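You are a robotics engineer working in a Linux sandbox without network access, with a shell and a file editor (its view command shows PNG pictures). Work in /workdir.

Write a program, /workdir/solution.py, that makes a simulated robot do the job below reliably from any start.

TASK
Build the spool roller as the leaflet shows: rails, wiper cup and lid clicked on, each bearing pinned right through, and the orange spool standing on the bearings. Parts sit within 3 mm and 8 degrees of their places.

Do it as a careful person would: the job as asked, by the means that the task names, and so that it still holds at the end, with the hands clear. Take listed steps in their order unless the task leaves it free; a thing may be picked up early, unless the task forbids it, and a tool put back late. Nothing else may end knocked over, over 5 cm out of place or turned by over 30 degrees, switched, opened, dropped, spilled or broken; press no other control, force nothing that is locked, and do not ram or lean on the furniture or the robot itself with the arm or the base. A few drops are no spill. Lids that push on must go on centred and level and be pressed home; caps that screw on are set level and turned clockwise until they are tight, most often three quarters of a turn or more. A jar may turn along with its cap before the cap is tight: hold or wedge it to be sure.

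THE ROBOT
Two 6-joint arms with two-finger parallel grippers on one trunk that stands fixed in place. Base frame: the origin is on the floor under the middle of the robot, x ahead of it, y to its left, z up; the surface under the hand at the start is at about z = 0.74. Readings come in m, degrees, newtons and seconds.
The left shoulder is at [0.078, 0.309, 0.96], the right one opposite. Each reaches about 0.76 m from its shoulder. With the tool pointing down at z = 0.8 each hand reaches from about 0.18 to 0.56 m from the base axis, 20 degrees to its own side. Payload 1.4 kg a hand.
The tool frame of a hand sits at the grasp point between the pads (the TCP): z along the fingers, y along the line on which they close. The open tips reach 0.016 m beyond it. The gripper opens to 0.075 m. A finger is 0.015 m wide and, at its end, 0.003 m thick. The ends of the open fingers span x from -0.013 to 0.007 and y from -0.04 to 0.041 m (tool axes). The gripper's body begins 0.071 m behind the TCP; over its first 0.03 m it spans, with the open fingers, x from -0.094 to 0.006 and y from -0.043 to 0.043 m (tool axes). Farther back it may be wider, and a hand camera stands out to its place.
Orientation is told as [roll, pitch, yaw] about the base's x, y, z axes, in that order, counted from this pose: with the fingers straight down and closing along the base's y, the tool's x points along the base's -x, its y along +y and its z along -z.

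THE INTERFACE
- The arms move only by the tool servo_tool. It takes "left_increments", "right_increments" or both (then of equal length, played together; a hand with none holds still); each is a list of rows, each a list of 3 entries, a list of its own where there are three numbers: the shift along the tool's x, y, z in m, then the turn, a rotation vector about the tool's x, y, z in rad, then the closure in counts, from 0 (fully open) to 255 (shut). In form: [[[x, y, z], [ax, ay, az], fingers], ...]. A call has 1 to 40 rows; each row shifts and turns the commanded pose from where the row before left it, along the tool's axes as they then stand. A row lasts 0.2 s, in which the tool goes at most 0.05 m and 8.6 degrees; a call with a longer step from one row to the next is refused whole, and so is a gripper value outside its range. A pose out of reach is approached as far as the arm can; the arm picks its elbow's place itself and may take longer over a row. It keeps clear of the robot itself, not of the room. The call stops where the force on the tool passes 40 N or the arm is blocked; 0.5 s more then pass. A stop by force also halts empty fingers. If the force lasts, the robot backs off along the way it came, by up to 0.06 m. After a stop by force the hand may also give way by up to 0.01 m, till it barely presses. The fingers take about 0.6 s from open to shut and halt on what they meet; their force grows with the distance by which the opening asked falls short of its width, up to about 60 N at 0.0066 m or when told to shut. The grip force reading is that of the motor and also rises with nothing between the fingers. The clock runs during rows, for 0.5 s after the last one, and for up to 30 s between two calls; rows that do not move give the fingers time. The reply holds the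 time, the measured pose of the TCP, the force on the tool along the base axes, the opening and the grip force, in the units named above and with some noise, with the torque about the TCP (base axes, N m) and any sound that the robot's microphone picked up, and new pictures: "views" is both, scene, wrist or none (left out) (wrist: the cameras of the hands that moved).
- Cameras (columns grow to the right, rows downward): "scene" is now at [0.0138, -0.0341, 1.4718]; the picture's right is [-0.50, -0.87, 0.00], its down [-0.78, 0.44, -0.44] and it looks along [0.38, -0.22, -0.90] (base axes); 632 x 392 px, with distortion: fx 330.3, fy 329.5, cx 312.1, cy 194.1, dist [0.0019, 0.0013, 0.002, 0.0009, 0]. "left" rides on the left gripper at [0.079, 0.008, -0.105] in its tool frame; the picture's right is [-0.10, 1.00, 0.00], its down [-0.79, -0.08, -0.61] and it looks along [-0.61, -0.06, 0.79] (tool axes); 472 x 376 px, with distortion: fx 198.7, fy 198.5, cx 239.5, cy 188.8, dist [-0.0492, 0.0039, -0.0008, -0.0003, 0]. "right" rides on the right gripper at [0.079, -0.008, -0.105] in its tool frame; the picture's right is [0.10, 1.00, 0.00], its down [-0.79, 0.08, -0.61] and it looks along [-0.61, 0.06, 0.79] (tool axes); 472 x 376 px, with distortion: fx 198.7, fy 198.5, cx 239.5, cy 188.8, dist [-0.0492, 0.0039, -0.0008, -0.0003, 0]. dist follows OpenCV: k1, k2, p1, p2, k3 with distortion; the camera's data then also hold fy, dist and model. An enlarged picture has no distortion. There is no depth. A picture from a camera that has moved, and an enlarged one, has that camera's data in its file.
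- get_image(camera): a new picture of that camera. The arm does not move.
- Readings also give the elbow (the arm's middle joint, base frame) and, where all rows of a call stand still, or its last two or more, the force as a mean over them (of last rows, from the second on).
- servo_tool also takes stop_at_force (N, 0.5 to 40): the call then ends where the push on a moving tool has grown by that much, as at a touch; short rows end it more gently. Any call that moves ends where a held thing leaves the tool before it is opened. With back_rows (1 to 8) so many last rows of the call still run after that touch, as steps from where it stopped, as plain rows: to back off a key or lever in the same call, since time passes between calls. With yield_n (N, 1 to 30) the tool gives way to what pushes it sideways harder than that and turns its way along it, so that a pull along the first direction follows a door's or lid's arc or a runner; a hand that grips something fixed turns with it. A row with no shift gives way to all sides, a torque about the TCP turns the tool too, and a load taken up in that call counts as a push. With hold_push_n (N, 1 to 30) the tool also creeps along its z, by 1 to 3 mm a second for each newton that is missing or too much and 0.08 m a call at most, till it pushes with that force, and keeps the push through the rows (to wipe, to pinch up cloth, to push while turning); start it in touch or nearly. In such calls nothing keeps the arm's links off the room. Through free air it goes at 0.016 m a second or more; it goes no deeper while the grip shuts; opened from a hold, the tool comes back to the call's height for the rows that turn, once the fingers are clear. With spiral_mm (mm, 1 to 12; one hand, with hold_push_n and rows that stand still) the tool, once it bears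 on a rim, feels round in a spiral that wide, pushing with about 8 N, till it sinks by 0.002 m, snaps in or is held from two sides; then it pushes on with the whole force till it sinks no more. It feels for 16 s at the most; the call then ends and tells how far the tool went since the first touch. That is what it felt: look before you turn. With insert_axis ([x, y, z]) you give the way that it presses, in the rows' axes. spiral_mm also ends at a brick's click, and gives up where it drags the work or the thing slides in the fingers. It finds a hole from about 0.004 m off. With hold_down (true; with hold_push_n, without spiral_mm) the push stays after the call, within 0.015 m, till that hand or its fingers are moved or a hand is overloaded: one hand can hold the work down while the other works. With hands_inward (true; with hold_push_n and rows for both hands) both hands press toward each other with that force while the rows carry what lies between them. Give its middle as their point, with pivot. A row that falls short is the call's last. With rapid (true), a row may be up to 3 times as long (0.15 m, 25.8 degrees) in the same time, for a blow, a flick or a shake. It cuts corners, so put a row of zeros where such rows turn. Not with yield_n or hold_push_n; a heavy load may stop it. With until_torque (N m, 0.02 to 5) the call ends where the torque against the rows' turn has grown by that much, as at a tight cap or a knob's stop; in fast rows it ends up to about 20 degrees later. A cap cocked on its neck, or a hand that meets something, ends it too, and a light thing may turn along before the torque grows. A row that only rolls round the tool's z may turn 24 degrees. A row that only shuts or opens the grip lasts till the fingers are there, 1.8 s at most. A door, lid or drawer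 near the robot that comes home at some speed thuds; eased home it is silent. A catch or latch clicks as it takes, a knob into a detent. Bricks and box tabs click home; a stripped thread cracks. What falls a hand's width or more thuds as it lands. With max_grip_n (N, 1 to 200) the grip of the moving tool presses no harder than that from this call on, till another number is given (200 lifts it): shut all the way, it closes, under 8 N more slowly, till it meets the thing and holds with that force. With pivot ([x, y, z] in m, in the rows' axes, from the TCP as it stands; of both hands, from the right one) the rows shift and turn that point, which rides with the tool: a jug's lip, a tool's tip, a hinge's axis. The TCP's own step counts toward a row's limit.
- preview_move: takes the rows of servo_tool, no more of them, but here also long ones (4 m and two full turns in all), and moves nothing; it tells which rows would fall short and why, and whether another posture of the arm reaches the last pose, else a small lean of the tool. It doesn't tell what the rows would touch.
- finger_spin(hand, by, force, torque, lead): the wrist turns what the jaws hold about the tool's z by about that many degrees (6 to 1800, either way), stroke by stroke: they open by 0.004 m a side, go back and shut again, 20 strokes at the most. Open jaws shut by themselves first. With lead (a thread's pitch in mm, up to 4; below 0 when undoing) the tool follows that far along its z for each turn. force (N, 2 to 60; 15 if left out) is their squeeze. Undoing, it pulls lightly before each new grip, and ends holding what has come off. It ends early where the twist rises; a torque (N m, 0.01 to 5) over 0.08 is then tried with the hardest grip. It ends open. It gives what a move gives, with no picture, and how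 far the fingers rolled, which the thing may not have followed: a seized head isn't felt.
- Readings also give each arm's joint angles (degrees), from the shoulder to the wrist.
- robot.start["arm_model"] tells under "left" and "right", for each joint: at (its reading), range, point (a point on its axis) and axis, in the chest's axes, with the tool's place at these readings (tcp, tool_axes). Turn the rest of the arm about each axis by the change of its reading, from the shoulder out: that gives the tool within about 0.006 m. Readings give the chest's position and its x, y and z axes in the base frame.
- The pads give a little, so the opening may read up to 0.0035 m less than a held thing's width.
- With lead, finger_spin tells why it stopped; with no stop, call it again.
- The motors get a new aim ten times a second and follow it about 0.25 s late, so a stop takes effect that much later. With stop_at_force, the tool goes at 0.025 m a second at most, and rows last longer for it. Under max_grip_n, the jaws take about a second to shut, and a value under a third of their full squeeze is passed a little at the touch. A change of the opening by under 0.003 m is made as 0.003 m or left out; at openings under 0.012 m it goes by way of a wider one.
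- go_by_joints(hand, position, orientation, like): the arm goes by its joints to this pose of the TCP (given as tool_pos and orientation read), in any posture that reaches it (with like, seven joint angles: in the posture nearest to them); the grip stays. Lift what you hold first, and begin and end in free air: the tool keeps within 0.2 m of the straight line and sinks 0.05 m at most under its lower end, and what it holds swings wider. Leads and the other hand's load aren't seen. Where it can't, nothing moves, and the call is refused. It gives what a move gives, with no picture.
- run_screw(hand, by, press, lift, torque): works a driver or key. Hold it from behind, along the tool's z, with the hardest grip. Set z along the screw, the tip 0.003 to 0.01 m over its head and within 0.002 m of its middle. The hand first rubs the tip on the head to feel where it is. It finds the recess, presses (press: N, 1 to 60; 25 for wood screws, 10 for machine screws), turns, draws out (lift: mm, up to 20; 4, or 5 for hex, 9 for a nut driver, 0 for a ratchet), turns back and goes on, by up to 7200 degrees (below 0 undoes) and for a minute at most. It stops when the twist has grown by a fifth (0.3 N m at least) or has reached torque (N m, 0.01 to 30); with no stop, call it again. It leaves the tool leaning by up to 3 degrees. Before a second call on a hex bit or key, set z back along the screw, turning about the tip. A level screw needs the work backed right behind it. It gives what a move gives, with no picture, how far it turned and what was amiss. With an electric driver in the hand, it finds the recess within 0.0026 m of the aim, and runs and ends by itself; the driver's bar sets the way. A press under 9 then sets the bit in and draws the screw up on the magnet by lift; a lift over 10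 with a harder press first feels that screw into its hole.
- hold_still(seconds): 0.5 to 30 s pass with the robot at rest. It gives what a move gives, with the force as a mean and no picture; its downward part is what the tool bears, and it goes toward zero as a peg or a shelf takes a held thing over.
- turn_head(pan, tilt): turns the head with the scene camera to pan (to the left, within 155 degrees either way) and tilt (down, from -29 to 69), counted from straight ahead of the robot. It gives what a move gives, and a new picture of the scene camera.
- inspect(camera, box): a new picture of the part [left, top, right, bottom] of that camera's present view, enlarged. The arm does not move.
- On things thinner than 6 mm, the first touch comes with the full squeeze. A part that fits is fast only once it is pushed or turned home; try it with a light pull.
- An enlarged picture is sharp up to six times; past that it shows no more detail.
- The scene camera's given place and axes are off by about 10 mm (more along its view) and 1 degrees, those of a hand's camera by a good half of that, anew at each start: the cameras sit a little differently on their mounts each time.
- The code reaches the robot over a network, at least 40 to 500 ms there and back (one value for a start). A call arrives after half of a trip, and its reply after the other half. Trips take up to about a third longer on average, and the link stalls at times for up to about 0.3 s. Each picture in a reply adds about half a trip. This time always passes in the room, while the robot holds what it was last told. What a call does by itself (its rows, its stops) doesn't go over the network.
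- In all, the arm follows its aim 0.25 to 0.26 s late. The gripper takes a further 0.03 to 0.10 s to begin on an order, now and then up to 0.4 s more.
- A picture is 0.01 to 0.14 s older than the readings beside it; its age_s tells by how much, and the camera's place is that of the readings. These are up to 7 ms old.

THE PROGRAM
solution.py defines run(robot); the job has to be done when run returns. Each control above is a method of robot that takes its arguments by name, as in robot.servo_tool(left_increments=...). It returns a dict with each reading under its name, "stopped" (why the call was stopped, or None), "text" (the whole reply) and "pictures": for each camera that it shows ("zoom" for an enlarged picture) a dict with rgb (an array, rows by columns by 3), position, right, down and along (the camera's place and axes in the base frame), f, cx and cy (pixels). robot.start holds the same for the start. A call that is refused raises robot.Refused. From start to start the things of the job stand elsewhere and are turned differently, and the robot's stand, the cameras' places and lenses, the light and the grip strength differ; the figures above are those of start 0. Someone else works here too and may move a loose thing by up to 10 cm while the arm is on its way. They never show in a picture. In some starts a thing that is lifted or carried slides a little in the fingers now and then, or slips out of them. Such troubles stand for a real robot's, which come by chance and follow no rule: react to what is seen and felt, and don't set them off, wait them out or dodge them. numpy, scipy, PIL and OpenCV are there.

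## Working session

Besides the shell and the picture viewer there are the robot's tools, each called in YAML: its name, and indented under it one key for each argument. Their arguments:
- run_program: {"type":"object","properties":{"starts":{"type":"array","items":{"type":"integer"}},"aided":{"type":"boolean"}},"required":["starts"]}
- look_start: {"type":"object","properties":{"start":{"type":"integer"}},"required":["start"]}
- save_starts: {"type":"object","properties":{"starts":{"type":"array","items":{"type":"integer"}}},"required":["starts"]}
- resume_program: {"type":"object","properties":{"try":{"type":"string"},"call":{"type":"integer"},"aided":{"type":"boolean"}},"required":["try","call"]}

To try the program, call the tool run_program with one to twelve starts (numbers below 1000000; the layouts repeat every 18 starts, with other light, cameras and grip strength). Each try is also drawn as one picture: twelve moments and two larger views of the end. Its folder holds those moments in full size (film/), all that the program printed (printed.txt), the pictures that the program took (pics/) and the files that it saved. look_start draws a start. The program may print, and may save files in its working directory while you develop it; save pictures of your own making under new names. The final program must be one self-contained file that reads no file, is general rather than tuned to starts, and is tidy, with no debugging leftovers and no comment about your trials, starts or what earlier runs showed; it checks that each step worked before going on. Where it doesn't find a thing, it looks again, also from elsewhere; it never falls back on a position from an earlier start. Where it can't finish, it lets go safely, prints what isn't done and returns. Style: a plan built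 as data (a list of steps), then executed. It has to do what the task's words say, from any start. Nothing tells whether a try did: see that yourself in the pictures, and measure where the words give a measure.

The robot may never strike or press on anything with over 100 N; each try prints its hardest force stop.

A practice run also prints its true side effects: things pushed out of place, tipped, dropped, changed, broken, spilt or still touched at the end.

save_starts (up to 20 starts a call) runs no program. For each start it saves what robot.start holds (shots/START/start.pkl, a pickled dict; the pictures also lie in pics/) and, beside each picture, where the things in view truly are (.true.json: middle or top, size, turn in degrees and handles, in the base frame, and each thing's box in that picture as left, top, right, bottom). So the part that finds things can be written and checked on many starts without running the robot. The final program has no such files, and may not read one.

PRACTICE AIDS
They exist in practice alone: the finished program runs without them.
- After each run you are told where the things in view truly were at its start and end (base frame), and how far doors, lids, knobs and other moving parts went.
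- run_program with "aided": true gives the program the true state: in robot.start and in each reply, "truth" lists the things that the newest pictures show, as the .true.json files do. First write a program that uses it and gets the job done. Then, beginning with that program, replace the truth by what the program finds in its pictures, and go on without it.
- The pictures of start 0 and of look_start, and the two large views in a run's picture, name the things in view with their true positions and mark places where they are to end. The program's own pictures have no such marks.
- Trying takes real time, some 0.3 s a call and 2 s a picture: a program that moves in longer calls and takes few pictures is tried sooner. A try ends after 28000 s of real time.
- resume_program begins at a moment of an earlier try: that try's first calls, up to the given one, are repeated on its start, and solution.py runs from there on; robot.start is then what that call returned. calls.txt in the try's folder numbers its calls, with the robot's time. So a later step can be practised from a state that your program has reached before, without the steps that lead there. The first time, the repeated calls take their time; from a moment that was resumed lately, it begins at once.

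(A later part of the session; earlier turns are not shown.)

View /workdir/runs/003_start14/film.png

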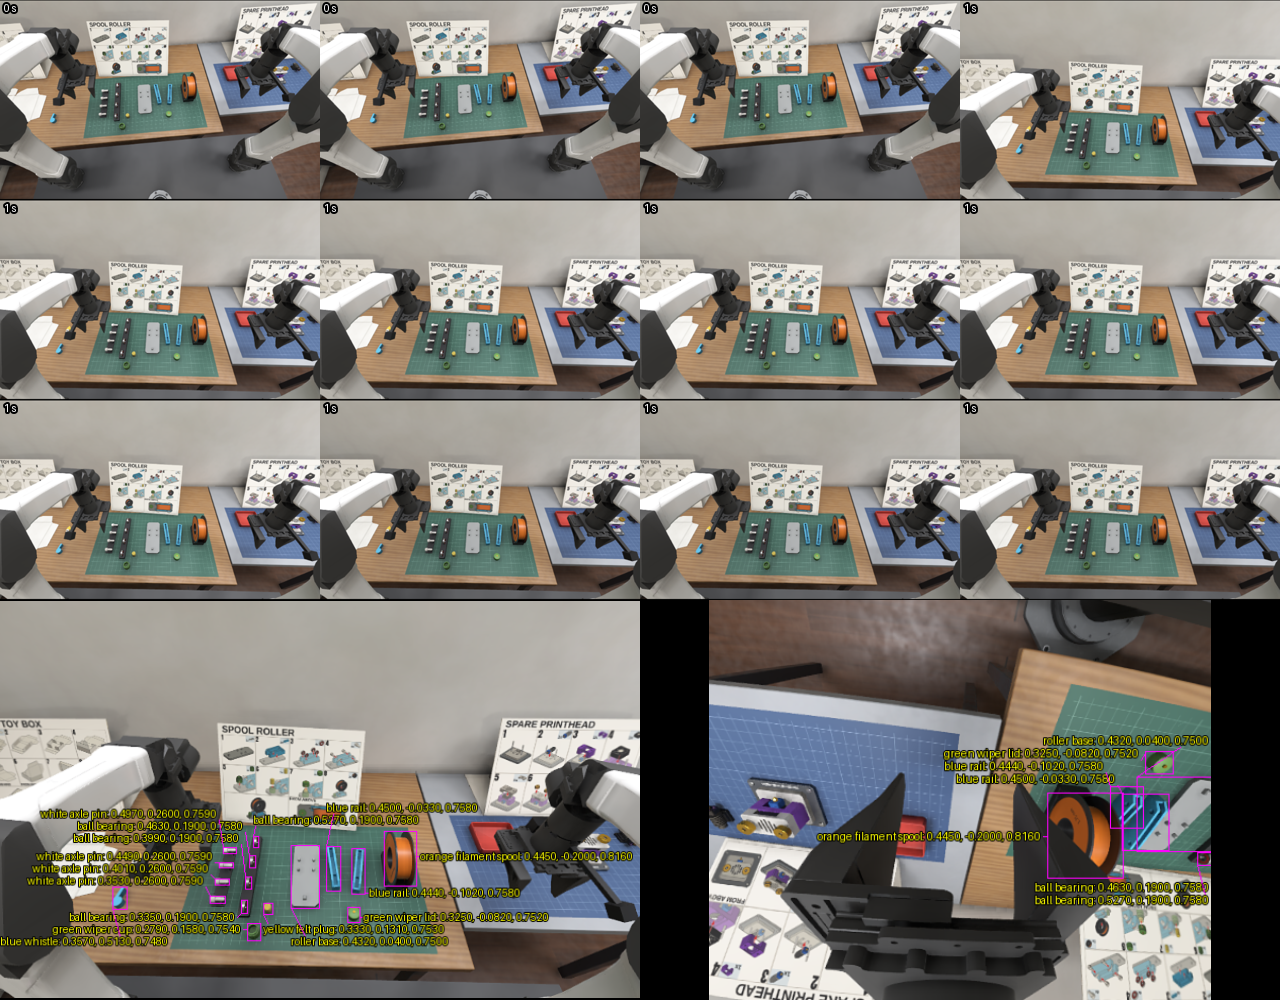

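```bash
cd /workdir; ls -R runs/003_start14; cat runs/003_start14/calls.txt
```

```text
runs/003_start14:
calls.txt
film
film.png
head.png
pics
printed.txt
solution.py

runs/003_start14/film:
00_0s.png
01_0s.png
02_0s.png
03_1s.png
04_1s.png
05_1s.png
06_1s.png
07_1s.png
08_1s.png
09_1s.png
10_1s.png
11_1s.png

runs/003_start14/pics:
000_left.json
000_left.png
000_right.json
000_right.png
000_scene.json
000_scene.png
001_scene.json
001_scene.png
1 1.2 s turn_head
```

```bash
cd /workdir; cat > solution.py <<'EOF'
import numpy as np
from PIL import Image
def run(robot):
    r=robot.turn_head(pan=0,tilt=48)
    boxes={'leaf':[210,115,370,235],'l1':[214,125,296,180],'l2':[284,128,366,183],'l3':[214,160,296,215],'l4':[284,162,366,217],'l5':[230,185,360,235],
           'parts':[190,215,430,350],'racks':[195,228,285,318],'base':[280,235,370,315],'spool':[360,220,430,300],'small':[230,295,370,345]}
    for k,b in boxes.items():
        r=robot.inspect(camera='scene',box=b)
        p=r['pictures']['zoom']
        print(k,{a:(v if a!='rgb' else v.shape) for a,v in p.items()})
        Image.fromarray(p['rgb']).save(k+'.png')
    print(r['text'])
EOF
```

```text
(no output)
```

run_program:
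  starts: [14]

```text
start 14: the program ran to its end; ended at 4 s after 12 calls; force stops 0; side effects: none; picture: runs/004_start14/film.png
truly, at the start (base frame, m): ball bearing middle [0.335, 0.19, 0.758], turned 0.0 degrees; white axle pin middle [0.353, 0.26, 0.759], turned 0.0 degrees; ball bearing middle [0.399, 0.19, 0.758], turned 0.0 degrees; white axle pin middle [0.401, 0.26, 0.759], turned 180.0 degrees; ball bearing middle [0.463, 0.19, 0.758], turned 0.0 degrees; white axle pin middle [0.449, 0.26, 0.759], turned 180.0 degrees; ball bearing middle [0.527, 0.19, 0.758], turned 0.0 degrees; white axle pin middle [0.497, 0.26, 0.759], turned 0.0 degrees; yellow felt plug middle [0.333, 0.131, 0.753], turned 61.0 degrees; orange filament spool middle [0.445, -0.2, 0.816], turned -85.0 degrees; blue rail middle [0.45, -0.033, 0.758], turned -84.0 degrees; blue rail middle [0.444, -0.102, 0.758], turned -99.0 degrees; green wiper cup middle [0.279, 0.158, 0.754], turned 68.0 degrees; green wiper lid middle [0.325, -0.082, 0.752], turned -90.0 degrees; blue whistle middle [0.357, 0.513, 0.748], turned -10.0 degrees; roller base middle [0.432, 0.04, 0.75], turned -90.0 degrees
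truly, at the end (base frame, m): ball bearing middle [0.335, 0.19, 0.758], turned 0.0 degrees; white axle pin middle [0.353, 0.26, 0.759], turned 0.0 degrees; ball bearing middle [0.399, 0.19, 0.758], turned 0.0 degrees; white axle pin middle [0.401, 0.26, 0.759], turned 180.0 degrees; ball bearing middle [0.463, 0.19, 0.758], turned 0.0 degrees; white axle pin middle [0.449, 0.26, 0.759], turned 180.0 degrees; ball bearing middle [0.527, 0.19, 0.758], turned 0.0 degrees; white axle pin middle [0.497, 0.26, 0.759], turned 0.0 degrees; yellow felt plug middle [0.333, 0.131, 0.753], turned 61.0 degrees; orange filament spool middle [0.445, -0.2, 0.816], turned -85.0 degrees; blue rail middle [0.45, -0.033, 0.758], turned -84.0 degrees; blue rail middle [0.444, -0.102, 0.758], turned -99.0 degrees; green wiper cup middle [0.279, 0.158, 0.754], turned 68.0 degrees; green wiper lid middle [0.325, -0.082, 0.752], turned -90.0 degrees; blue whistle middle [0.357, 0.513, 0.748], turned -10.0 degrees; roller base middle [0.432, 0.04, 0.75], turned -90.0 degrees
-1.e-04, -1.e+00,  0.e+00]), 'down': array([-7.448e-01,  1.000e-04, -6.673e-01]), 'along': array([ 6.673e-01, -1.000e-04, -7.448e-01]), 'f': 2064.2, 'cx': 225.2, 'cy': 467.4, 'age_s': 0.031, 'rgb': (389, 632, 3)}
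l3 {'position': array([0.0428, 0.    , 1.4934]), 'right': array([-1.e-04, -1.e+00,  0.e+00]), 'down': array([-7.448e-01,  1.000e-04, -6.673e-01]), 'along': array([ 6.673e-01, -1.000e-04, -7.448e-01]), 'f': 2067.3, 'cx': 719.1, 'cy': 241.4, 'age_s': 0.053, 'rgb': (389, 632, 3)}
l4 {'position': array([0.0428, 0.    , 1.4934]), 'right': array([-1.e-04, -1.e+00,  0.e+00]), 'down': array([-7.448e-01,  1.000e-04, -6.673e-01]), 'along': array([ 6.673e-01, -1.000e-04, -7.448e-01]), 'f': 2070.4, 'cx': 224.8, 'cy': 227.4, 'age_s': 0.032, 'rgb': (389, 632, 3)}
l5 {'position': array([0.0428, 0.    , 1.4934]), 'right': array([-1.e-04, -1.e+00,  0.e+00]), 'down': array([-7.448e-01,  1.000e-04, -6.673e-01]), 'along': array([ 6.673e-01, -1.000e-04, -7.448e-01]), 'f': 1424.1, 'cx': 399.3, 'cy': 117.4, 'age_s': 0.044, 'rgb': (389, 632, 3)}
parts {'position': array([0.0428, 0.    , 1.4934]), 'right': array([-1.e-04, -1.e+00,  0.e+00]), 'down': array([-7.448e-01,  1.000e-04, -6.673e-01]), 'along': array([ 6.673e-01, -1.000e-04, -7.448e-01]), 'f': 772.0, 'cx': 321.7, 'cy': -37.8, 'age_s': 0.032, 'rgb': (389, 632, 3)}
racks {'position': array([0.0428, 0.    , 1.4934]), 'right': array([-1.e-04, -1.e+00,  0.e+00]), 'down': array([-7.448e-01,  1.000e-04, -6.673e-01]), 'along': array([ 6.673e-01, -1.000e-04, -7.448e-01]), 'f': 1267.8, 'cx': 627.9, 'cy': -146.5, 'age_s': 0.021, 'rgb': (389, 632, 3)}
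base {'position': array([0.0428, 0.    , 1.4934]), 'right': array([-1.e-04, -1.e+00,  0.e+00]), 'down': array([-7.448e-01,  1.000e-04, -6.673e-01]), 'along': array([ 6.673e-01, -1.000e-04, -7.448e-01]), 'f': 1428.1, 'cx': 253.3, 'cy': -199.6, 'age_s': 0.043, 'rgb': (389, 632, 3)}
spool {'position': array([0.0428, 0.    , 1.4934]), 'right': array([-1.e-04, -1.e+00,  0.e+00]), 'down': array([-7.448e-01,  1.000e-04, -6.673e-01]), 'along': array([ 6.673e-01, -1.000e-04, -7.448e-01]), 'f': 1426.6, 'cx': -87.0, 'cy': -125.9, 'age_s': 0.022, 'rgb': (389, 632, 3)}
small {'position': array([0.0428, 0.    , 1.4934]), 'right': array([-1.e-04, -1.e+00,  0.e+00]), 'down': array([-7.448e-01,  1.000e-04, -6.673e-01]), 'along': array([ 6.673e-01, -1.000e-04, -7.448e-01]), 'f': 1325.2, 'cx': 370.8, 'cy': -374.2, 'age_s': 0.044, 'rgb': (389, 632, 3)}
4.52 times; it has an f, cx and cy of its own
```

```bash
cd /workdir; cat > mont.py <<'EOF'
import sys
from PIL import Image, ImageDraw
def mont(files,out,cols=2,scale=1.0,label=True):
    ims=[Image.open(f).convert('RGB') for f in files]
    if scale!=1: ims=[i.resize((int(i.width*scale),int(i.height*scale)),Image.LANCZOS) for i in ims]
    w=max(i.width for i in ims);h=max(i.height for i in ims)
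    rows=(len(ims)+cols-1)//cols
    W=Image.new('RGB',(w*cols,h*rows))
    d=ImageDraw.Draw(W)
    for k,i in enumerate(ims):
        W.paste(i,((k%cols)*w,(k//cols)*h))
        if label: d.text(((k%cols)*w+3,(k//cols)*h+3),files[k].split('/')[-1],fill=(255,0,255))
    W.save(out)
if __name__=='__main__':
    mont(sys.argv[4:],sys.argv[1],int(sys.argv[2]),float(sys.argv[3]))
EOF
R=runs/004_start14; python3 mont.py v/a.png 2 1.2 $R/l1.png $R/l2.png $R/l3.png $R/l4.png $R/l5.png $R/leaf.png;  python3 mont.py v/b.png 2 1.2 $R/parts.png $R/racks.png $R/base.png $R/spool.png $R/small.png
```

```text
(no output)
```

View /workdir/v/a.png

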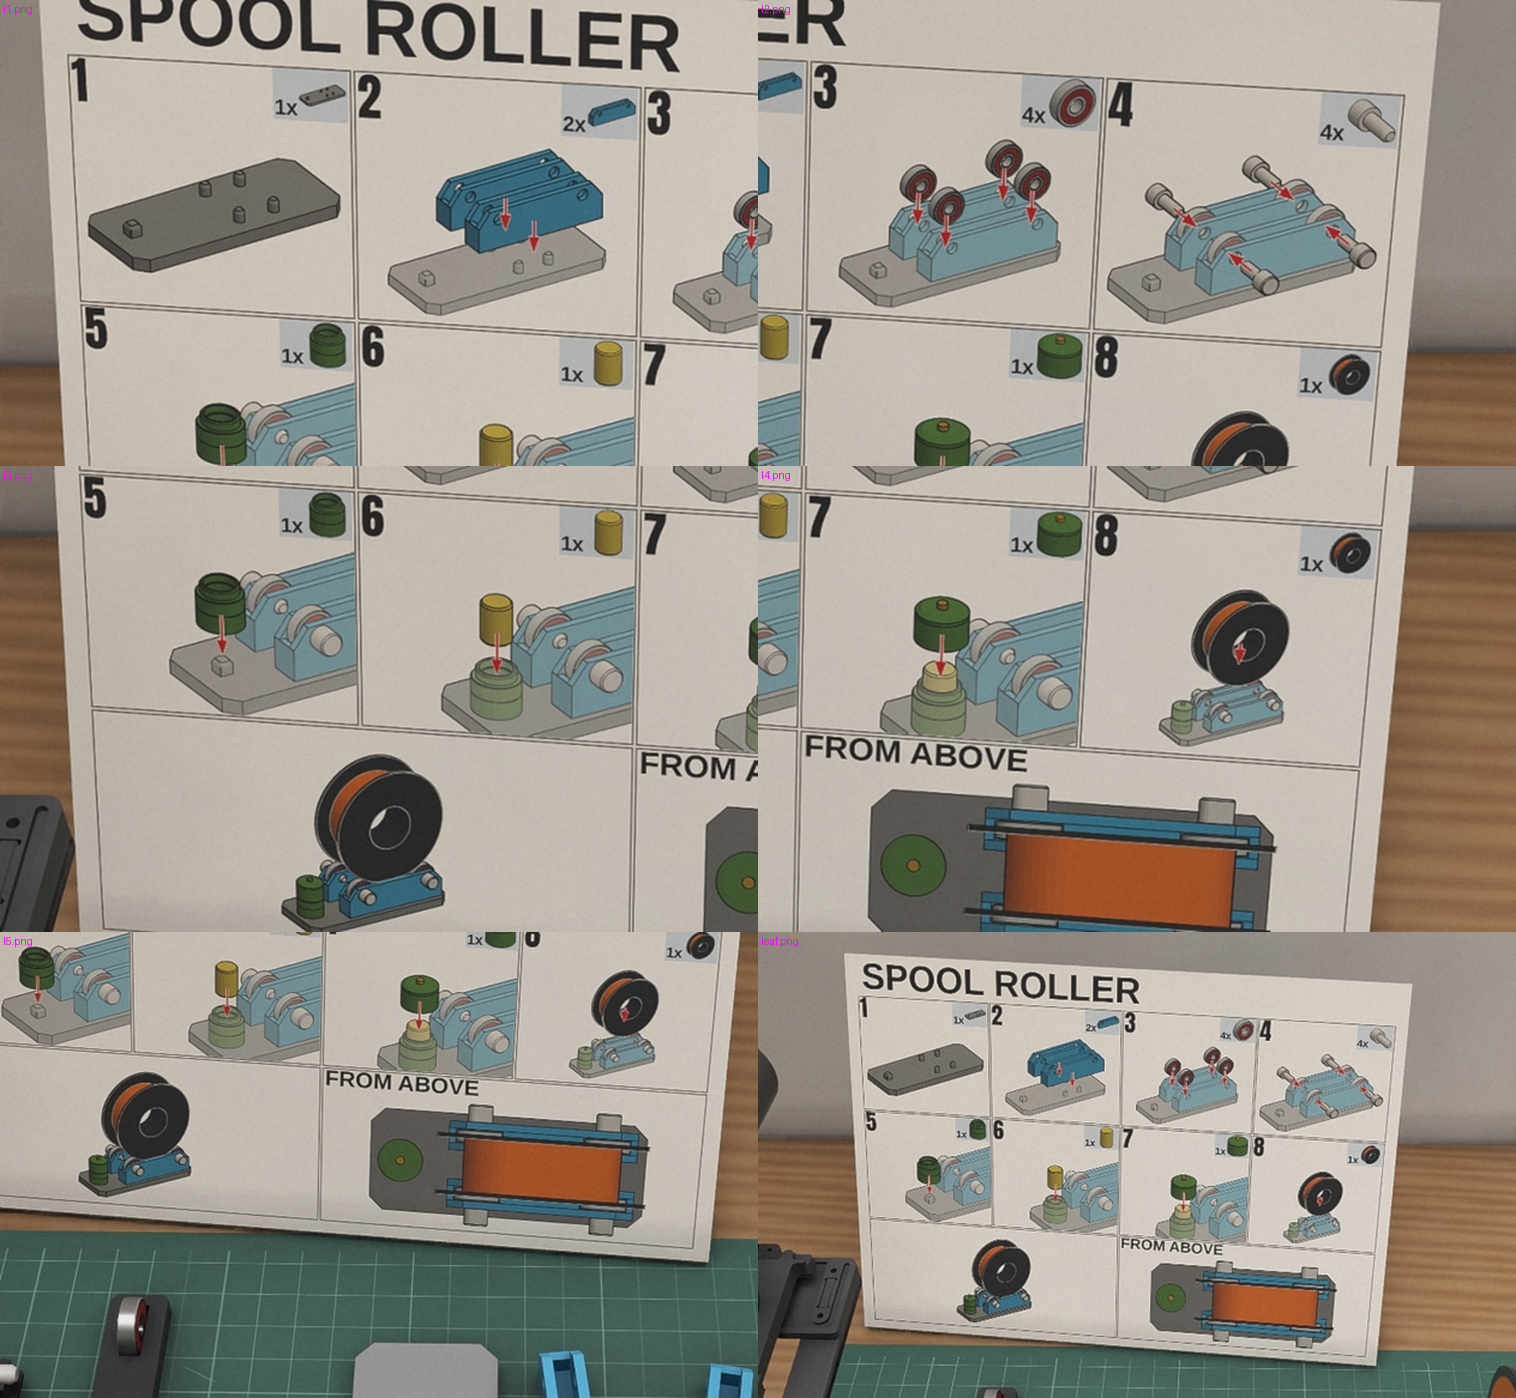

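View /workdir/v/b.png

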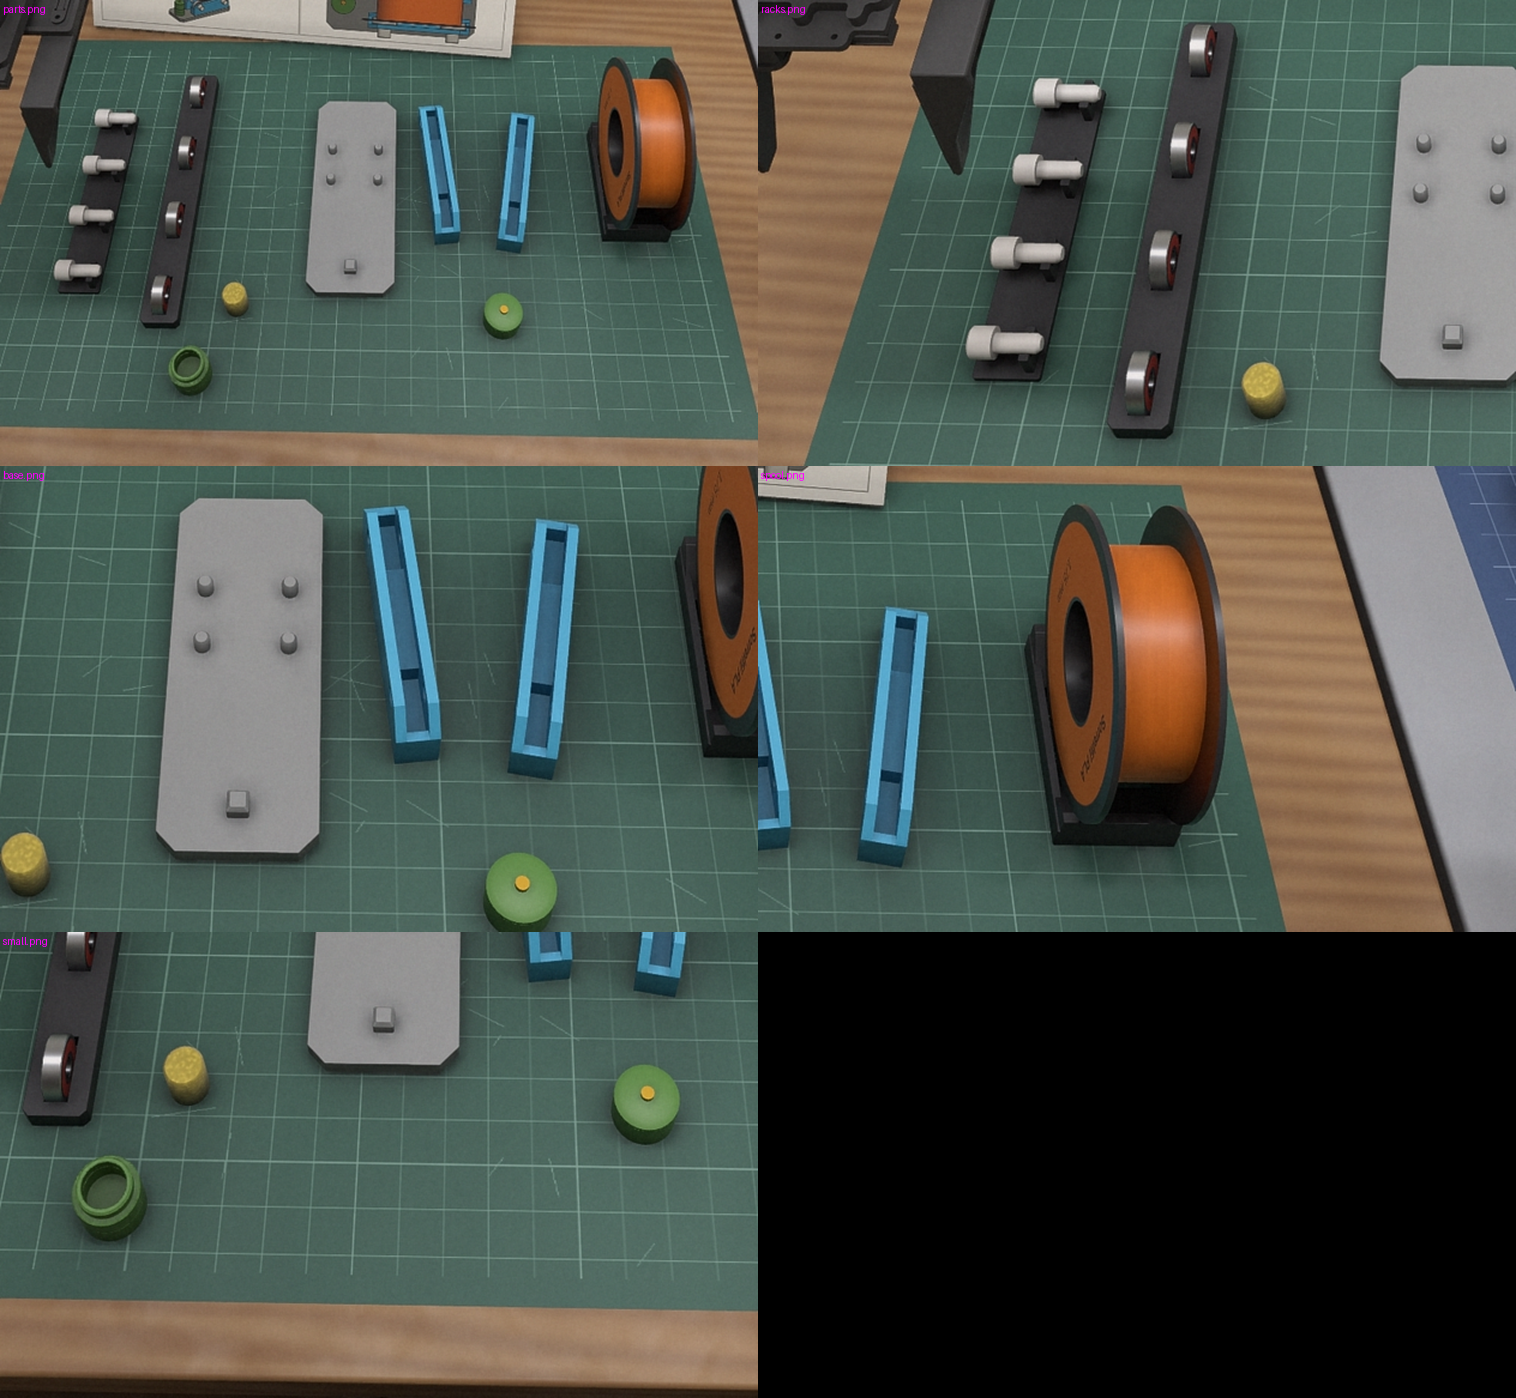

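```bash
cd /workdir; mkdir -p dev; cat > dev/ex.py <<'EOF'
import numpy as np, pickle, time
from PIL import Image
from scipy.spatial.transform import Rotation as Rot
np.set_printoptions(precision=4,suppress=True,linewidth=160)
R0=np.diag([-1.,1,-1])
def rpy(r,p,y): return Rot.from_euler('xyz',[r,p,y],degrees=True).as_matrix()@R0
def meas(r,h): return np.array(r[h+'_tool_pos']),rpy(*r[h+'_orientation'])
def rows_between(p0,Ra,p1,Rb,g,step=0.03,ang=7.5,nmin=1):
    rv=Rot.from_matrix(Ra.T@Rb).as_rotvec()
    n=max(nmin,int(np.ceil(np.linalg.norm(p1-p0)/step)),int(np.ceil(np.degrees(np.linalg.norm(rv))/ang)))
    rows=[];R=Ra
    for i in range(n):
        rows.append([(R.T@(p1-p0)/n).tolist(),(rv/n).tolist(),g]); R=R@Rot.from_rotvec(rv/n).as_matrix()
    return rows
def show(tag,r,h):
    print(tag,'t',r['time_s'],r[h+'_tool_pos'],r[h+'_orientation'],'F',r[h+'_ft_force'],'T',r[h+'_torque'],'gap',r[h+'_finger_gap'],r[h+'_grip_force'],r['stopped'] or '')
EOF
cat dev/ex.py > solution.py; cat >> solution.py <<'EOF'
def run(robot):
    h='right'; r=robot.start; show('start',r,h)
    Z=[[0,0,0],[0,0,0],0]
    for i in range(3):
        r=robot.servo_tool(right_increments=[Z]*2); show('zero',r,h)
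    print(r['text'])
    p,R=meas(r,h); R=rpy(0,0,0)
    cmd=p.copy()
    def mv(d,n=1,tag=''):
        nonlocal cmd
        d=np.array(d,float); cmd=cmd+d
        t0=time.time()
        r=robot.servo_tool(right_increments=rows_between(np.zeros(3),R,d,R,0,nmin=n))
        print(tag,d,'err mm',(meas(r,h)[0]-cmd)*1000,r[h+'_orientation'],'F',r[h+'_ft_force'],'t',r['time_s'],'real %.2f'%(time.time()-t0))
        return r
    mv([0.1,0.2,0]); mv([0,0,0]);mv([0,0.2,0]); mv([0,0,-0.1]); mv([0,0,0],5)
    for ax in range(3):
        for s in [1,1,1,1,1,1,-1,-1,-1,-1,-1,-1,-1,-1]:
            d=np.zeros(3); d[ax]=s*0.001; mv(d)
    r=mv([0,0,0.05]); r=mv([0,0,-0.05]); r=mv([0.05,0,0]); r=mv([-0.05,0,0]); r=mv([0,0.05,0]); r=mv([0,-0.05,0])
    print(r['text'])
    print(robot.preview_move(right_increments=[[[0,0,0],[0,0,2.0],0]])['text'])
EOF
```

```text
(no output)
```

run_program:
  starts: [14]

```text
start 14: the program ran to its end; ended at 51 s after 57 calls; force stops 0; side effects: none; picture: runs/005_start14/film.png
truly, at the start (base frame, m): ball bearing middle [0.335, 0.19, 0.758], turned 0.0 degrees; white axle pin middle [0.353, 0.26, 0.759], turned 0.0 degrees; ball bearing middle [0.399, 0.19, 0.758], turned 0.0 degrees; white axle pin middle [0.401, 0.26, 0.759], turned 180.0 degrees; ball bearing middle [0.463, 0.19, 0.758], turned 0.0 degrees; white axle pin middle [0.449, 0.26, 0.759], turned 180.0 degrees; ball bearing middle [0.527, 0.19, 0.758], turned 0.0 degrees; white axle pin middle [0.497, 0.26, 0.759], turned 0.0 degrees; yellow felt plug middle [0.333, 0.131, 0.753], turned 61.0 degrees; orange filament spool middle [0.445, -0.2, 0.816], turned -85.0 degrees; blue rail middle [0.45, -0.033, 0.758], turned -84.0 degrees; blue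 rail middle [0.444, -0.102, 0.758], turned -99.0 degrees; green wiper cup middle [0.279, 0.158, 0.754], turned 68.0 degrees; green wiper lid middle [0.325, -0.082, 0.752], turned -90.0 degrees; blue whistle middle [0.357, 0.513, 0.748], turned -10.0 degrees; roller base middle [0.432, 0.04, 0.75], turned -90.0 degrees
truly, at the end (base frame, m): ball bearing middle [0.335, 0.19, 0.758], turned 0.0 degrees; white axle pin middle [0.353, 0.26, 0.759], turned 0.0 degrees; ball bearing middle [0.399, 0.19, 0.758], turned 0.0 degrees; white axle pin middle [0.401, 0.26, 0.759], turned 180.0 degrees; ball bearing middle [0.463, 0.19, 0.758], turned 0.0 degrees; white axle pin middle [0.449, 0.26, 0.759], turned 180.0 degrees; ball bearing middle [0.527, 0.19, 0.758], turned 0.0 degrees; white axle pin middle [0.497, 0.26, 0.759], turned 0.0 degrees; yellow felt plug middle [0.333, 0.131, 0.753], turned 61.0 degrees; orange filament spool middle [0.445, -0.2, 0.816], turned -85.0 degrees; blue rail middle [0.45, -0.033, 0.758], turned -84.0 degrees; blue rail middle [0.444, -0.102, 0.758], turned -99.0 degrees; green wiper cup middle [0.279, 0.158, 0.754], turned 68.0 degrees; green wiper lid middle [0.325, -0.082, 0.752], turned -90.0 degrees; roller base middle [0.432, 0.04, 0.75], turned -90.0 degrees; leaflet middle [0.693, 0.094, 0.873], turned -95.0 degrees
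eal 0.60
 [0.    0.    0.001] err mm [ -2.  -36.   -9.8] [-0.5, 0.9, -0.2] F [-4.8, -2.7, -0.8] t 37.8 real 0.59
 [ 0.     0.    -0.001] err mm [ -1.5 -35.7  -8.5] [-0.4, 0.8, -0.3] F [2.0, 1.7, -0.7] t 38.6 real 0.62
 [ 0.     0.    -0.001] err mm [ -1.5 -35.8  -7.7] [-0.4, 0.8, -0.3] F [1.3, 0.9, 0.5] t 39.4 real 1.52
 [ 0.     0.    -0.001] err mm [ -1.5 -35.8  -6.6] [-0.4, 0.8, -0.3] F [1.1, 1.1, -0.3] t 40.2 real 0.69
 [ 0.     0.    -0.001] err mm [ -1.3 -35.6  -5.8] [-0.4, 0.7, -0.3] F [1.7, 0.2, -0.1] t 41.0 real 0.68
 [ 0.     0.    -0.001] err mm [ -1.5 -35.9  -5.9] [-0.4, 0.8, -0.3] F [1.3, 1.3, -0.4] t 42.0 real 0.85
 [ 0.     0.    -0.001] err mm [ -1.4 -35.7  -5.4] [-0.3, 0.7, -0.3] F [1.3, 1.4, 0.3] t 42.8 real 0.63
 [ 0.     0.    -0.001] err mm [ -1.6 -35.9  -5.3] [-0.3, 0.7, -0.3] F [2.2, 1.9, 0.5] t 43.6 real 0.64
 [ 0.     0.    -0.001] err mm [ -1.6 -35.7  -4.4] [-0.3, 0.7, -0.2] F [0.8, 1.9, 0.6] t 44.4 real 1.50
 [0.   0.   0.05] err mm [ -0.7 -35.4  -8.7] [-0.4, 0.8, -0.2] F [-8.5, -4.8, -3.4] t 45.4 real 0.88
 [ 0.    0.   -0.05] err mm [  1.2 -34.7  -2.9] [0.2, 0.1, -0.3] F [7.5, 5.8, 0.4] t 46.6 real 1.04
 [0.05 0.   0.  ] err mm [  0.7 -36.3  -4.3] [0.1, -0.1, -0.3] F [-10.4, -5.6, -0.4] t 47.6 real 0.79
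 [-0.05  0.    0.  ] err mm [ -0.1 -37.2  -6.7] [-0.2, 0.5, -0.1] F [8.9, 5.7, -0.3] t 48.7 real 0.85
 [0.   0.05 0.  ] err mm [  1.6 -37.   -5.5] [0.1, 0.2, -0.2] F [-7.1, -7.2, -1.5] t 49.7 real 1.82
 [ 0.   -0.05  0.  ] err mm [ -0.1 -35.8  -8.8] [-0.2, 0.5, -0.4] F [7.4, 4.7, -0.2] t 50.7 real 0.82
time_s: 50.7
left_tool_pos: [0.35, 0.2706, 0.9572]
left_orientation: [-0.2, 0.0, 0.0]
left_ft_force: [-0.8, -0.8, -0.5]
left_torque: [0.05, 0.0, -0.05]
left_finger_gap: 0.075
left_grip_force: 0.2
left_joint angles: [4.9, 14.0, 0.0, 94.0, 72.0, 89.8, 4.9]
left_elbow: [0.143, 0.2929, 1.2161]
right_tool_pos: [0.3944, -0.043, 0.8424]
right_orientation: [-0.2, 0.5, -0.4]
right_ft_force: [7.4, 4.7, -0.2]
right_torque: [0.0, 0.1, -0.03]
right_finger_gap: 0.075
right_grip_force: 0.1
right_joint angles: [34.1, 47.2, 0.0, 69.7, 63.6, 89.9, 34.5]
right_elbow: [0.2368, -0.18, 1.1391]
right joints allow a turn about the tool's z of: [80.0, -160.0]
chest position: [-0.0, 0.0001, 0.96]
chest axes: [[1.0, 0.0, 0.0], [0.0, 1.0, 0.0], [0.0, 0.0, 1.0]]
head pan, tilt: [-6.0, 61.4]
right hand would fall short: row 1 (row 1: joint 6 at its end (1 is at the shoulder); short by 0.001 m and 29.0 degrees; no clear posture reaches the last pose from here)
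```

```bash
cd /workdir; cat $(ls -d runs/* | tail -1)/printed.txt | grep -v '^left_\|^chest\|^head' | cut -c1-170
```

```text
start t 0.0 [0.2963, -0.4054, 0.9532] [-0.6, 0.2, -0.2] F [0.0, -0.1, 0.9] T [0.0, -0.02, 0.01] gap 0.075 0.1 
zero t 1.0 [0.2965, -0.4052, 0.9532] [-0.6, 0.2, -0.1] F [0.9, 0.2, -0.7] T [-0.03, -0.01, 0.03] gap 0.075 0.0 
zero t 2.0 [0.2965, -0.4052, 0.9532] [-0.6, 0.2, -0.1] F [1.1, 0.5, 0.1] T [0.05, 0.0, 0.01] gap 0.075 0.1 
zero t 3.0 [0.2965, -0.4052, 0.9532] [-0.6, 0.2, -0.1] F [0.5, -0.1, 0.2] T [0.02, -0.01, 0.0] gap 0.075 0.0 
time_s: 3.0
right_tool_pos: [0.2965, -0.4052, 0.9532]
right_orientation: [-0.6, 0.2, -0.1]
right_ft_force: [0.5, -0.1, 0.2]
right_mean force: [0.19, 0.07, 0.25]
right_torque: [0.02, -0.01, 0.0]
right_finger_gap: 0.075
right_grip_force: 0.0
right_joint angles: [-20.2, 6.3, 0.0, 104.1, 69.6, 90.6, -20.1]
right_elbow: [0.106, -0.317, 1.2221]
right joints allow a turn about the tool's z of: [150.0, -100.0]
 [0.1 0.2 0. ] err mm [ 0.5  0.4 -3.7] [0.2, 0.2, -0.1] F [-7.4, -2.3, -3.2] t 5.2 real 2.11
 [0. 0. 0.] err mm [ 1.4  0.7 -3.9] [0.1, 0.1, 0.0] F [-4.3, -2.1, -1.4] t 6.0 real 1.21
 [0.  0.2 0. ] err mm [ -1.8 -36.9  -2. ] [0.2, 0.2, -0.1] F [-4.2, -2.8, -2.9] t 7.8 real 1.28
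 [ 0.   0.  -0.1] err mm [ -0.4 -34.    0.2] [0.2, 0.0, -0.1] F [1.1, 1.1, 2.9] t 9.2 real 0.91
 [0. 0. 0.] err mm [ -0.6 -34.    0.2] [0.2, 0.1, -0.1] F [1.5, 0.0, 0.3] t 10.8 real 0.96
 [0.001 0.    0.   ] err mm [ -1.3 -35.2  -1. ] [0.1, 0.2, -0.2] F [0.0, -0.9, 1.0] t 11.6 real 1.42
 [0.001 0.    0.   ] err mm [ -2.2 -35.5  -2.9] [-0.1, 0.4, -0.2] F [-5.9, -2.7, -0.2] t 12.3 real 0.63
 [0.001 0.    0.   ] err mm [ -1.6 -34.9  -3. ] [0.0, 0.3, -0.3] F [-1.2, 0.5, -1.1] t 13.1 real 0.71
 [0.001 0.    0.   ] err mm [ -0.9 -34.5  -3. ] [0.0, 0.2, -0.3] F [-1.9, -1.8, -1.2] t 13.9 real 0.71
 [0.001 0.    0.   ] err mm [ -1.  -34.8  -3.2] [0.0, 0.2, -0.3] F [-8.7, -5.4, -0.8] t 14.7 real 0.70
 [0.001 0.    0.   ] err mm [ -1.2 -34.2  -3.1] [0.0, 0.2, -0.3] F [-3.3, -1.3, -0.2] t 15.5 real 0.60
 [-0.001  0.     0.   ] err mm [ -0.6 -32.9  -3. ] [0.1, 0.1, -0.2] F [5.2, 3.7, 0.9] t 16.3 real 0.72
 [-0.001  0.     0.   ] err mm [ -1.  -34.2  -4.4] [-0.1, 0.4, -0.2] F [5.8, 4.6, -0.1] t 17.1 real 1.23
 [-0.001  0.     0.   ] err mm [ -0.8 -36.   -5.7] [-0.3, 0.7, -0.3] F [7.0, 5.3, 0.2] t 17.9 real 0.61
 [-0.001  0.     0.   ] err mm [ -0.8 -36.2  -6.8] [-0.3, 0.7, -0.3] F [8.5, 5.5, -0.2] t 18.7 real 0.62
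 [-0.001  0.     0.   ] err mm [ -1.  -35.6  -7.5] [-0.4, 0.9, -0.1] F [2.5, 1.3, 0.4] t 19.5 real 0.58
 [-0.001  0.     0.   ] err mm [ -0.5 -36.1  -7.5] [-0.4, 0.9, -0.1] F [2.6, 1.9, 0.1] t 20.3 real 0.62
 [-0.001  0.     0.   ] err mm [ -0.6 -36.5  -7.5] [-0.4, 0.9, -0.2] F [1.1, -0.5, -1.7] t 21.1 real 0.62
 [-0.001  0.     0.   ] err mm [ -0.6 -36.4  -7.6] [-0.4, 0.9, -0.2] F [3.2, 2.0, -0.7] t 21.9 real 0.51
 [0.    0.001 0.   ] err mm [ -1.1 -37.1  -7.6] [-0.4, 0.9, -0.1] F [0.7, 0.1, -0.6] t 22.7 real 1.15
 [0.    0.001 0.   ] err mm [ -1.1 -38.   -7.5] [-0.4, 0.9, -0.1] F [-0.1, 0.5, -0.9] t 23.5 real 0.54
 [0.    0.001 0.   ] err mm [ -1.3 -37.6  -7. ] [-0.4, 0.8, -0.1] F [-1.6, -1.0, -1.4] t 24.3 real 0.58
 [0.    0.001 0.   ] err mm [ -0.5 -37.6  -6.3] [-0.2, 0.6, -0.1] F [-7.1, -4.5, -0.1] t 25.1 real 0.80
 [0.    0.001 0.   ] err mm [  0.5 -37.1  -4.6] [-0.1, 0.4, -0.1] F [-1.8, -2.0, -0.8] t 25.9 real 0.79
 [0.    0.001 0.   ] err mm [  0.4 -36.9  -4. ] [0.0, 0.3, -0.1] F [0.9, 0.6, -0.4] t 26.7 real 0.80
 [ 0.    -0.001  0.   ] err mm [  0.6 -35.9  -4.1] [0.0, 0.3, -0.1] F [-0.2, -0.7, 0.6] t 27.5 real 0.69
 [ 0.    -0.001  0.   ] err mm [ -0.4 -36.5  -5.5] [-0.2, 0.6, -0.2] F [-3.4, -1.7, -0.3] t 28.3 real 1.43
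 [ 0.    -0.001  0.   ] err mm [ -0.5 -35.3  -5.5] [-0.2, 0.6, -0.2] F [2.4, 1.6, 0.8] t 29.1 real 0.81
 [ 0.    -0.001  0.   ] err mm [ -1.1 -35.   -5.9] [-0.3, 0.6, -0.1] F [6.3, 3.2, -1.0] t 29.9 real 0.82
 [ 0.    -0.001  0.   ] err mm [ -1.2 -35.1  -7.6] [-0.4, 0.8, -0.3] F [2.0, 1.9, 0.8] t 30.7 real 0.82
 [ 0.    -0.001  0.   ] err mm [ -1.2 -35.1  -7.5] [-0.4, 0.8, -0.3] F [5.4, 3.8, -1.2] t 31.4 real 0.81
 [ 0.    -0.001  0.   ] err mm [ -1.8 -34.9  -7.4] [-0.4, 0.8, -0.3] F [7.5, 5.5, -0.4] t 32.2 real 0.68
 [ 0.    -0.001  0.   ] err mm [ -2.1 -34.   -7.7] [-0.5, 0.9, -0.3] F [2.5, 1.0, -0.5] t 33.0 real 0.76
 [0.    0.    0.001] err mm [ -2.3 -35.1  -7.7] [-0.4, 0.9, -0.2] F [5.4, 4.4, 0.6] t 33.8 real 1.70
 [0.    0.    0.001] err mm [ -2.  -35.6  -8.9] [-0.5, 0.9, -0.3] F [2.8, 2.0, -1.3] t 34.6 real 0.63
 [0.    0.    0.001] err mm [ -2.2 -35.6  -8.8] [-0.4, 0.9, -0.3] F [1.1, 0.9, -1.3] t 35.4 real 0.61
 [0.    0.    0.001] err mm [ -2.6 -36.   -9.7] [-0.5, 1.0, -0.3] F [0.4, 1.2, -1.3] t 36.2 real 0.61
 [0.    0.    0.001] err mm [ -2.3 -36.3 -10.6] [-0.5, 1.0, -0.3] F [-0.1, 0.8, -0.8] t 37.0 real 0.60
 [0.    0.    0.001] err mm [ -2.  -36.   -9.8] [-0.5, 0.9, -0.2] F [-4.8, -2.7, -0.8] t 37.8 real 0.59
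 [ 0.     0.    -0.001] err mm [ -1.5 -35.7  -8.5] [-0.4, 0.8, -0.3] F [2.0, 1.7, -0.7] t 38.6 real 0.62
 [ 0.     0.    -0.001] err mm [ -1.5 -35.8  -7.7] [-0.4, 0.8, -0.3] F [1.3, 0.9, 0.5] t 39.4 real 1.52
 [ 0.     0.    -0.001] err mm [ -1.5 -35.8  -6.6] [-0.4, 0.8, -0.3] F [1.1, 1.1, -0.3] t 40.2 real 0.69
 [ 0.     0.    -0.001] err mm [ -1.3 -35.6  -5.8] [-0.4, 0.7, -0.3] F [1.7, 0.2, -0.1] t 41.0 real 0.68
 [ 0.     0.    -0.001] err mm [ -1.5 -35.9  -5.9] [-0.4, 0.8, -0.3] F [1.3, 1.3, -0.4] t 42.0 real 0.85
 [ 0.     0.    -0.001] err mm [ -1.4 -35.7  -5.4] [-0.3, 0.7, -0.3] F [1.3, 1.4, 0.3] t 42.8 real 0.63
 [ 0.     0.    -0.001] err mm [ -1.6 -35.9  -5.3] [-0.3, 0.7, -0.3] F [2.2, 1.9, 0.5] t 43.6 real 0.64
 [ 0.     0.    -0.001] err mm [ -1.6 -35.7  -4.4] [-0.3, 0.7, -0.2] F [0.8, 1.9, 0.6] t 44.4 real 1.50
 [0.   0.   0.05] err mm [ -0.7 -35.4  -8.7] [-0.4, 0.8, -0.2] F [-8.5, -4.8, -3.4] t 45.4 real 0.88
 [ 0.    0.   -0.05] err mm [  1.2 -34.7  -2.9] [0.2, 0.1, -0.3] F [7.5, 5.8, 0.4] t 46.6 real 1.04
 [0.05 0.   0.  ] err mm [  0.7 -36.3  -4.3] [0.1, -0.1, -0.3] F [-10.4, -5.6, -0.4] t 47.6 real 0.79
 [-0.05  0.    0.  ] err mm [ -0.1 -37.2  -6.7] [-0.2, 0.5, -0.1] F [8.9, 5.7, -0.3] t 48.7 real 0.85
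 [0.   0.05 0.  ] err mm [  1.6 -37.   -5.5] [0.1, 0.2, -0.2] F [-7.1, -7.2, -1.5] t 49.7 real 1.82
 [ 0.   -0.05  0.  ] err mm [ -0.1 -35.8  -8.8] [-0.2, 0.5, -0.4] F [7.4, 4.7, -0.2] t 50.7 real 0.82
time_s: 50.7
right_tool_pos: [0.3944, -0.043, 0.8424]
right_orientation: [-0.2, 0.5, -0.4]
right_ft_force: [7.4, 4.7, -0.2]
right_torque: [0.0, 0.1, -0.03]
right_finger_gap: 0.075
right_grip_force: 0.1
right_joint angles: [34.1, 47.2, 0.0, 69.7, 63.6, 89.9, 34.5]
right_elbow: [0.2368, -0.18, 1.1391]
right joints allow a turn about the tool's z of: [80.0, -160.0]
right hand would fall short: row 1 (row 1: joint 6 at its end (1 is at the shoulder); short by 0.001 m and 29.0 degrees; no clear posture reaches the last pose from here)
```

```bash
cd /workdir; cat >> dev/ex.py <<'EOF'
J=[0,1,3,4,5,6]
class Kin:
    def __init__(s,m,chest=np.array([0,0,0.96])):
        s.q0=np.radians(np.array(m['at'])[J]); s.lim=np.radians(np.array(m['range'])[J])
        s.pt=np.array(m['point'])[J]+chest; a=np.array(m['axis'])[J]; s.ax=a/np.linalg.norm(a,axis=1)[:,None]
        s.p=np.array(m['tcp'])+chest; U,_,V=np.linalg.svd(np.array(m['tool_axes']).T); s.R=U@V
    def fk(s,q,jac=False):
        R=np.eye(3);t=np.zeros(3);A=[];P=[]
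        Rs=Rot.from_rotvec(s.ax*(q-s.q0)[:,None]).as_matrix()
        for i in range(6):
            A.append(R@s.ax[i]);P.append(R@s.pt[i]+t)
            t=t+R@(s.pt[i]-Rs[i]@s.pt[i]); R=R@Rs[i]
        p=R@s.p+t
        if not jac: return p,R@s.R
        A=np.array(A);P=np.array(P)
        return p,R@s.R,np.vstack([np.cross(A,p-P).T,A.T])
    def ik(s,p,R,q,it=60):
        q=q.copy()
        for _ in range(it):
            pp,RR,Jm=s.fk(q,True)
            e=np.r_[p-pp,0.2*Rot.from_matrix(R@RR.T).as_rotvec()]
            if np.linalg.norm(e)<2e-6: break
            Jm[3:]*=0.2
            d=Jm.T@np.linalg.solve(Jm@Jm.T+1e-5*np.eye(6),e)
            d*=min(1,0.4/np.abs(d).max())
            q=np.clip(q+d,s.lim[:,0],s.lim[:,1])
        return q,np.linalg.norm(e)
def joints(r,h): return np.radians(np.array(r[h+'_joint angles'])[J])
def strip(r): return {k:v for k,v in r.items() if k!='pictures'}
EOF
cat dev/ex.py > solution.py; cat >> solution.py <<'EOF'
def run(robot):
    h='right'; K=Kin(robot.start['arm_model'][h]); log=[]
    rng=np.random.default_rng(0)
    r=robot.go_by_joints(hand=h,position=[0.4,-0.2,0.95],orientation=[0,0,0]); print(r['text'][-300:])
    r=robot.servo_tool(right_increments=rows_between(np.zeros(3),R0,np.array([0,0.25,0]),R0,0)); print(r['text'][:200],'...',r['text'][-300:],r['stopped'])
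    r=robot.go_by_joints(hand='left',position=[0.3,0.45,0.97],orientation=[0,0,0])
    for pos,ori in (([0.42,-0.02,0.86],[0,0,0]),([0.55,0.02,0.86],[0,-25,0])):
        r=robot.go_by_joints(hand=h,position=pos,orientation=ori)
        p,R=np.array(pos),rpy(*ori); q,_=K.ik(p,R,joints(r,h)); qb=q.copy()
        log.append((q.copy(),strip(r)))
        for i in range(60):
            sc=rng.choice([0.15,0.4,1.0,2.0])
            q=q+np.radians(rng.normal(size=6)*sc)-0.15*(q-qb)
            p1,R1=K.fk(q)
            r=robot.servo_tool(right_increments=rows_between(p,R,p1,R1,0)); p,R=p1,R1
            log.append((q.copy(),strip(r)))
            if r['stopped']: print(r['stopped'])
    pickle.dump((robot.start['arm_model'],log),open('log.pkl','wb'))
EOF
```

```text
(no output)
```

run_program:
  starts: [14]

```text
start 14: the program crashed; ended at 55 s after 65 calls; force stops 0; side effects: none; picture: runs/006_start14/film.png
truly, at the start (base frame, m): ball bearing middle [0.335, 0.19, 0.758], turned 0.0 degrees; white axle pin middle [0.353, 0.26, 0.759], turned 0.0 degrees; ball bearing middle [0.399, 0.19, 0.758], turned 0.0 degrees; white axle pin middle [0.401, 0.26, 0.759], turned 180.0 degrees; ball bearing middle [0.463, 0.19, 0.758], turned 0.0 degrees; white axle pin middle [0.449, 0.26, 0.759], turned 180.0 degrees; ball bearing middle [0.527, 0.19, 0.758], turned 0.0 degrees; white axle pin middle [0.497, 0.26, 0.759], turned 0.0 degrees; yellow felt plug middle [0.333, 0.131, 0.753], turned 61.0 degrees; orange filament spool middle [0.445, -0.2, 0.816], turned -85.0 degrees; blue rail middle [0.45, -0.033, 0.758], turned -84.0 degrees; blue rail middle [0.444, -0.102, 0.758], turned -99.0 degrees; green wiper cup middle [0.279, 0.158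, 0.754], turned 68.0 degrees; green wiper lid middle [0.325, -0.082, 0.752], turned -90.0 degrees; blue whistle middle [0.357, 0.513, 0.748], turned -10.0 degrees; roller base middle [0.432, 0.04, 0.75], turned -90.0 degrees
truly, at the end (base frame, m): ball bearing middle [0.335, 0.19, 0.758], turned 0.0 degrees; white axle pin middle [0.353, 0.26, 0.759], turned 0.0 degrees; ball bearing middle [0.399, 0.19, 0.758], turned 0.0 degrees; white axle pin middle [0.401, 0.26, 0.759], turned 180.0 degrees; ball bearing middle [0.463, 0.19, 0.758], turned 0.0 degrees; white axle pin middle [0.449, 0.26, 0.759], turned 180.0 degrees; ball bearing middle [0.527, 0.19, 0.758], turned 0.0 degrees; white axle pin middle [0.497, 0.26, 0.759], turned 0.0 degrees; yellow felt plug middle [0.333, 0.131, 0.753], turned 61.0 degrees; orange filament spool middle [0.445, -0.2, 0.816], turned -85.0 degrees; blue rail middle [0.45, -0.033, 0.758], turned -84.0 degrees; blue rail middle [0.444, -0.102, 0.758], turned -99.0 degrees; green wiper cup middle [0.279, 0.158, 0.754], turned 68.0 degrees; green wiper lid middle [0.325, -0.082, 0.752], turned -90.0 degrees; roller base middle [0.432, 0.04, 0.75], turned -90.0 degrees; blue whistle middle [0.357, 0.513, 0.748], turned -10.0 degrees
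0.05, -0.06, 0.09]
right_finger_gap: 0.075
right_grip_force: 0.0
right_joint angles: [14.6, 27.7, 0.0, 76.5, 75.3, 89.8, 14.4]
right_elbow: [0.1978, -0.264, 1.194]
chest position: [-0.0, 0.0001, 0.96]
chest axes: [[1.0, 0.0001, 0.0], [-0.0001, 1.0, 0.0], [0.0, 0.0, 1.0]]
head pan, tilt: [-6.0, 61.4]
time_s: 3.0
left_tool_pos: [0.3499, 0.2708, 0.9572]
left_orientation: [-0.2, 0.0, 0.0]
left_ft_force: [0.3, -0.7, -0.9]
left_torque: [0.01, 0.05, 0.04]
left_finger_gap: 0.075
left_grip_force: 0.1
left ... r as the arm can: row 6 (row 6: joint 4 at its end (1 is at the shoulder); short by 0.01 m and 0.0 degrees)
right joints allow a turn about the tool's z of: [80.0, -10.0]
chest position: [-0.0, 0.0001, 0.96]
chest axes: [[1.0, 0.0, 0.0], [0.0, 1.0, 0.0], [0.0, 0.0, 1.0]]
head pan, tilt: [-6.0, 61.4] None
Traceback (most recent call last):
  File "solution.py", line 53, in run
    r=robot.go_by_joints(hand=h,position=pos,orientation=ori)
Refused: it found no way there; nothing moved
```

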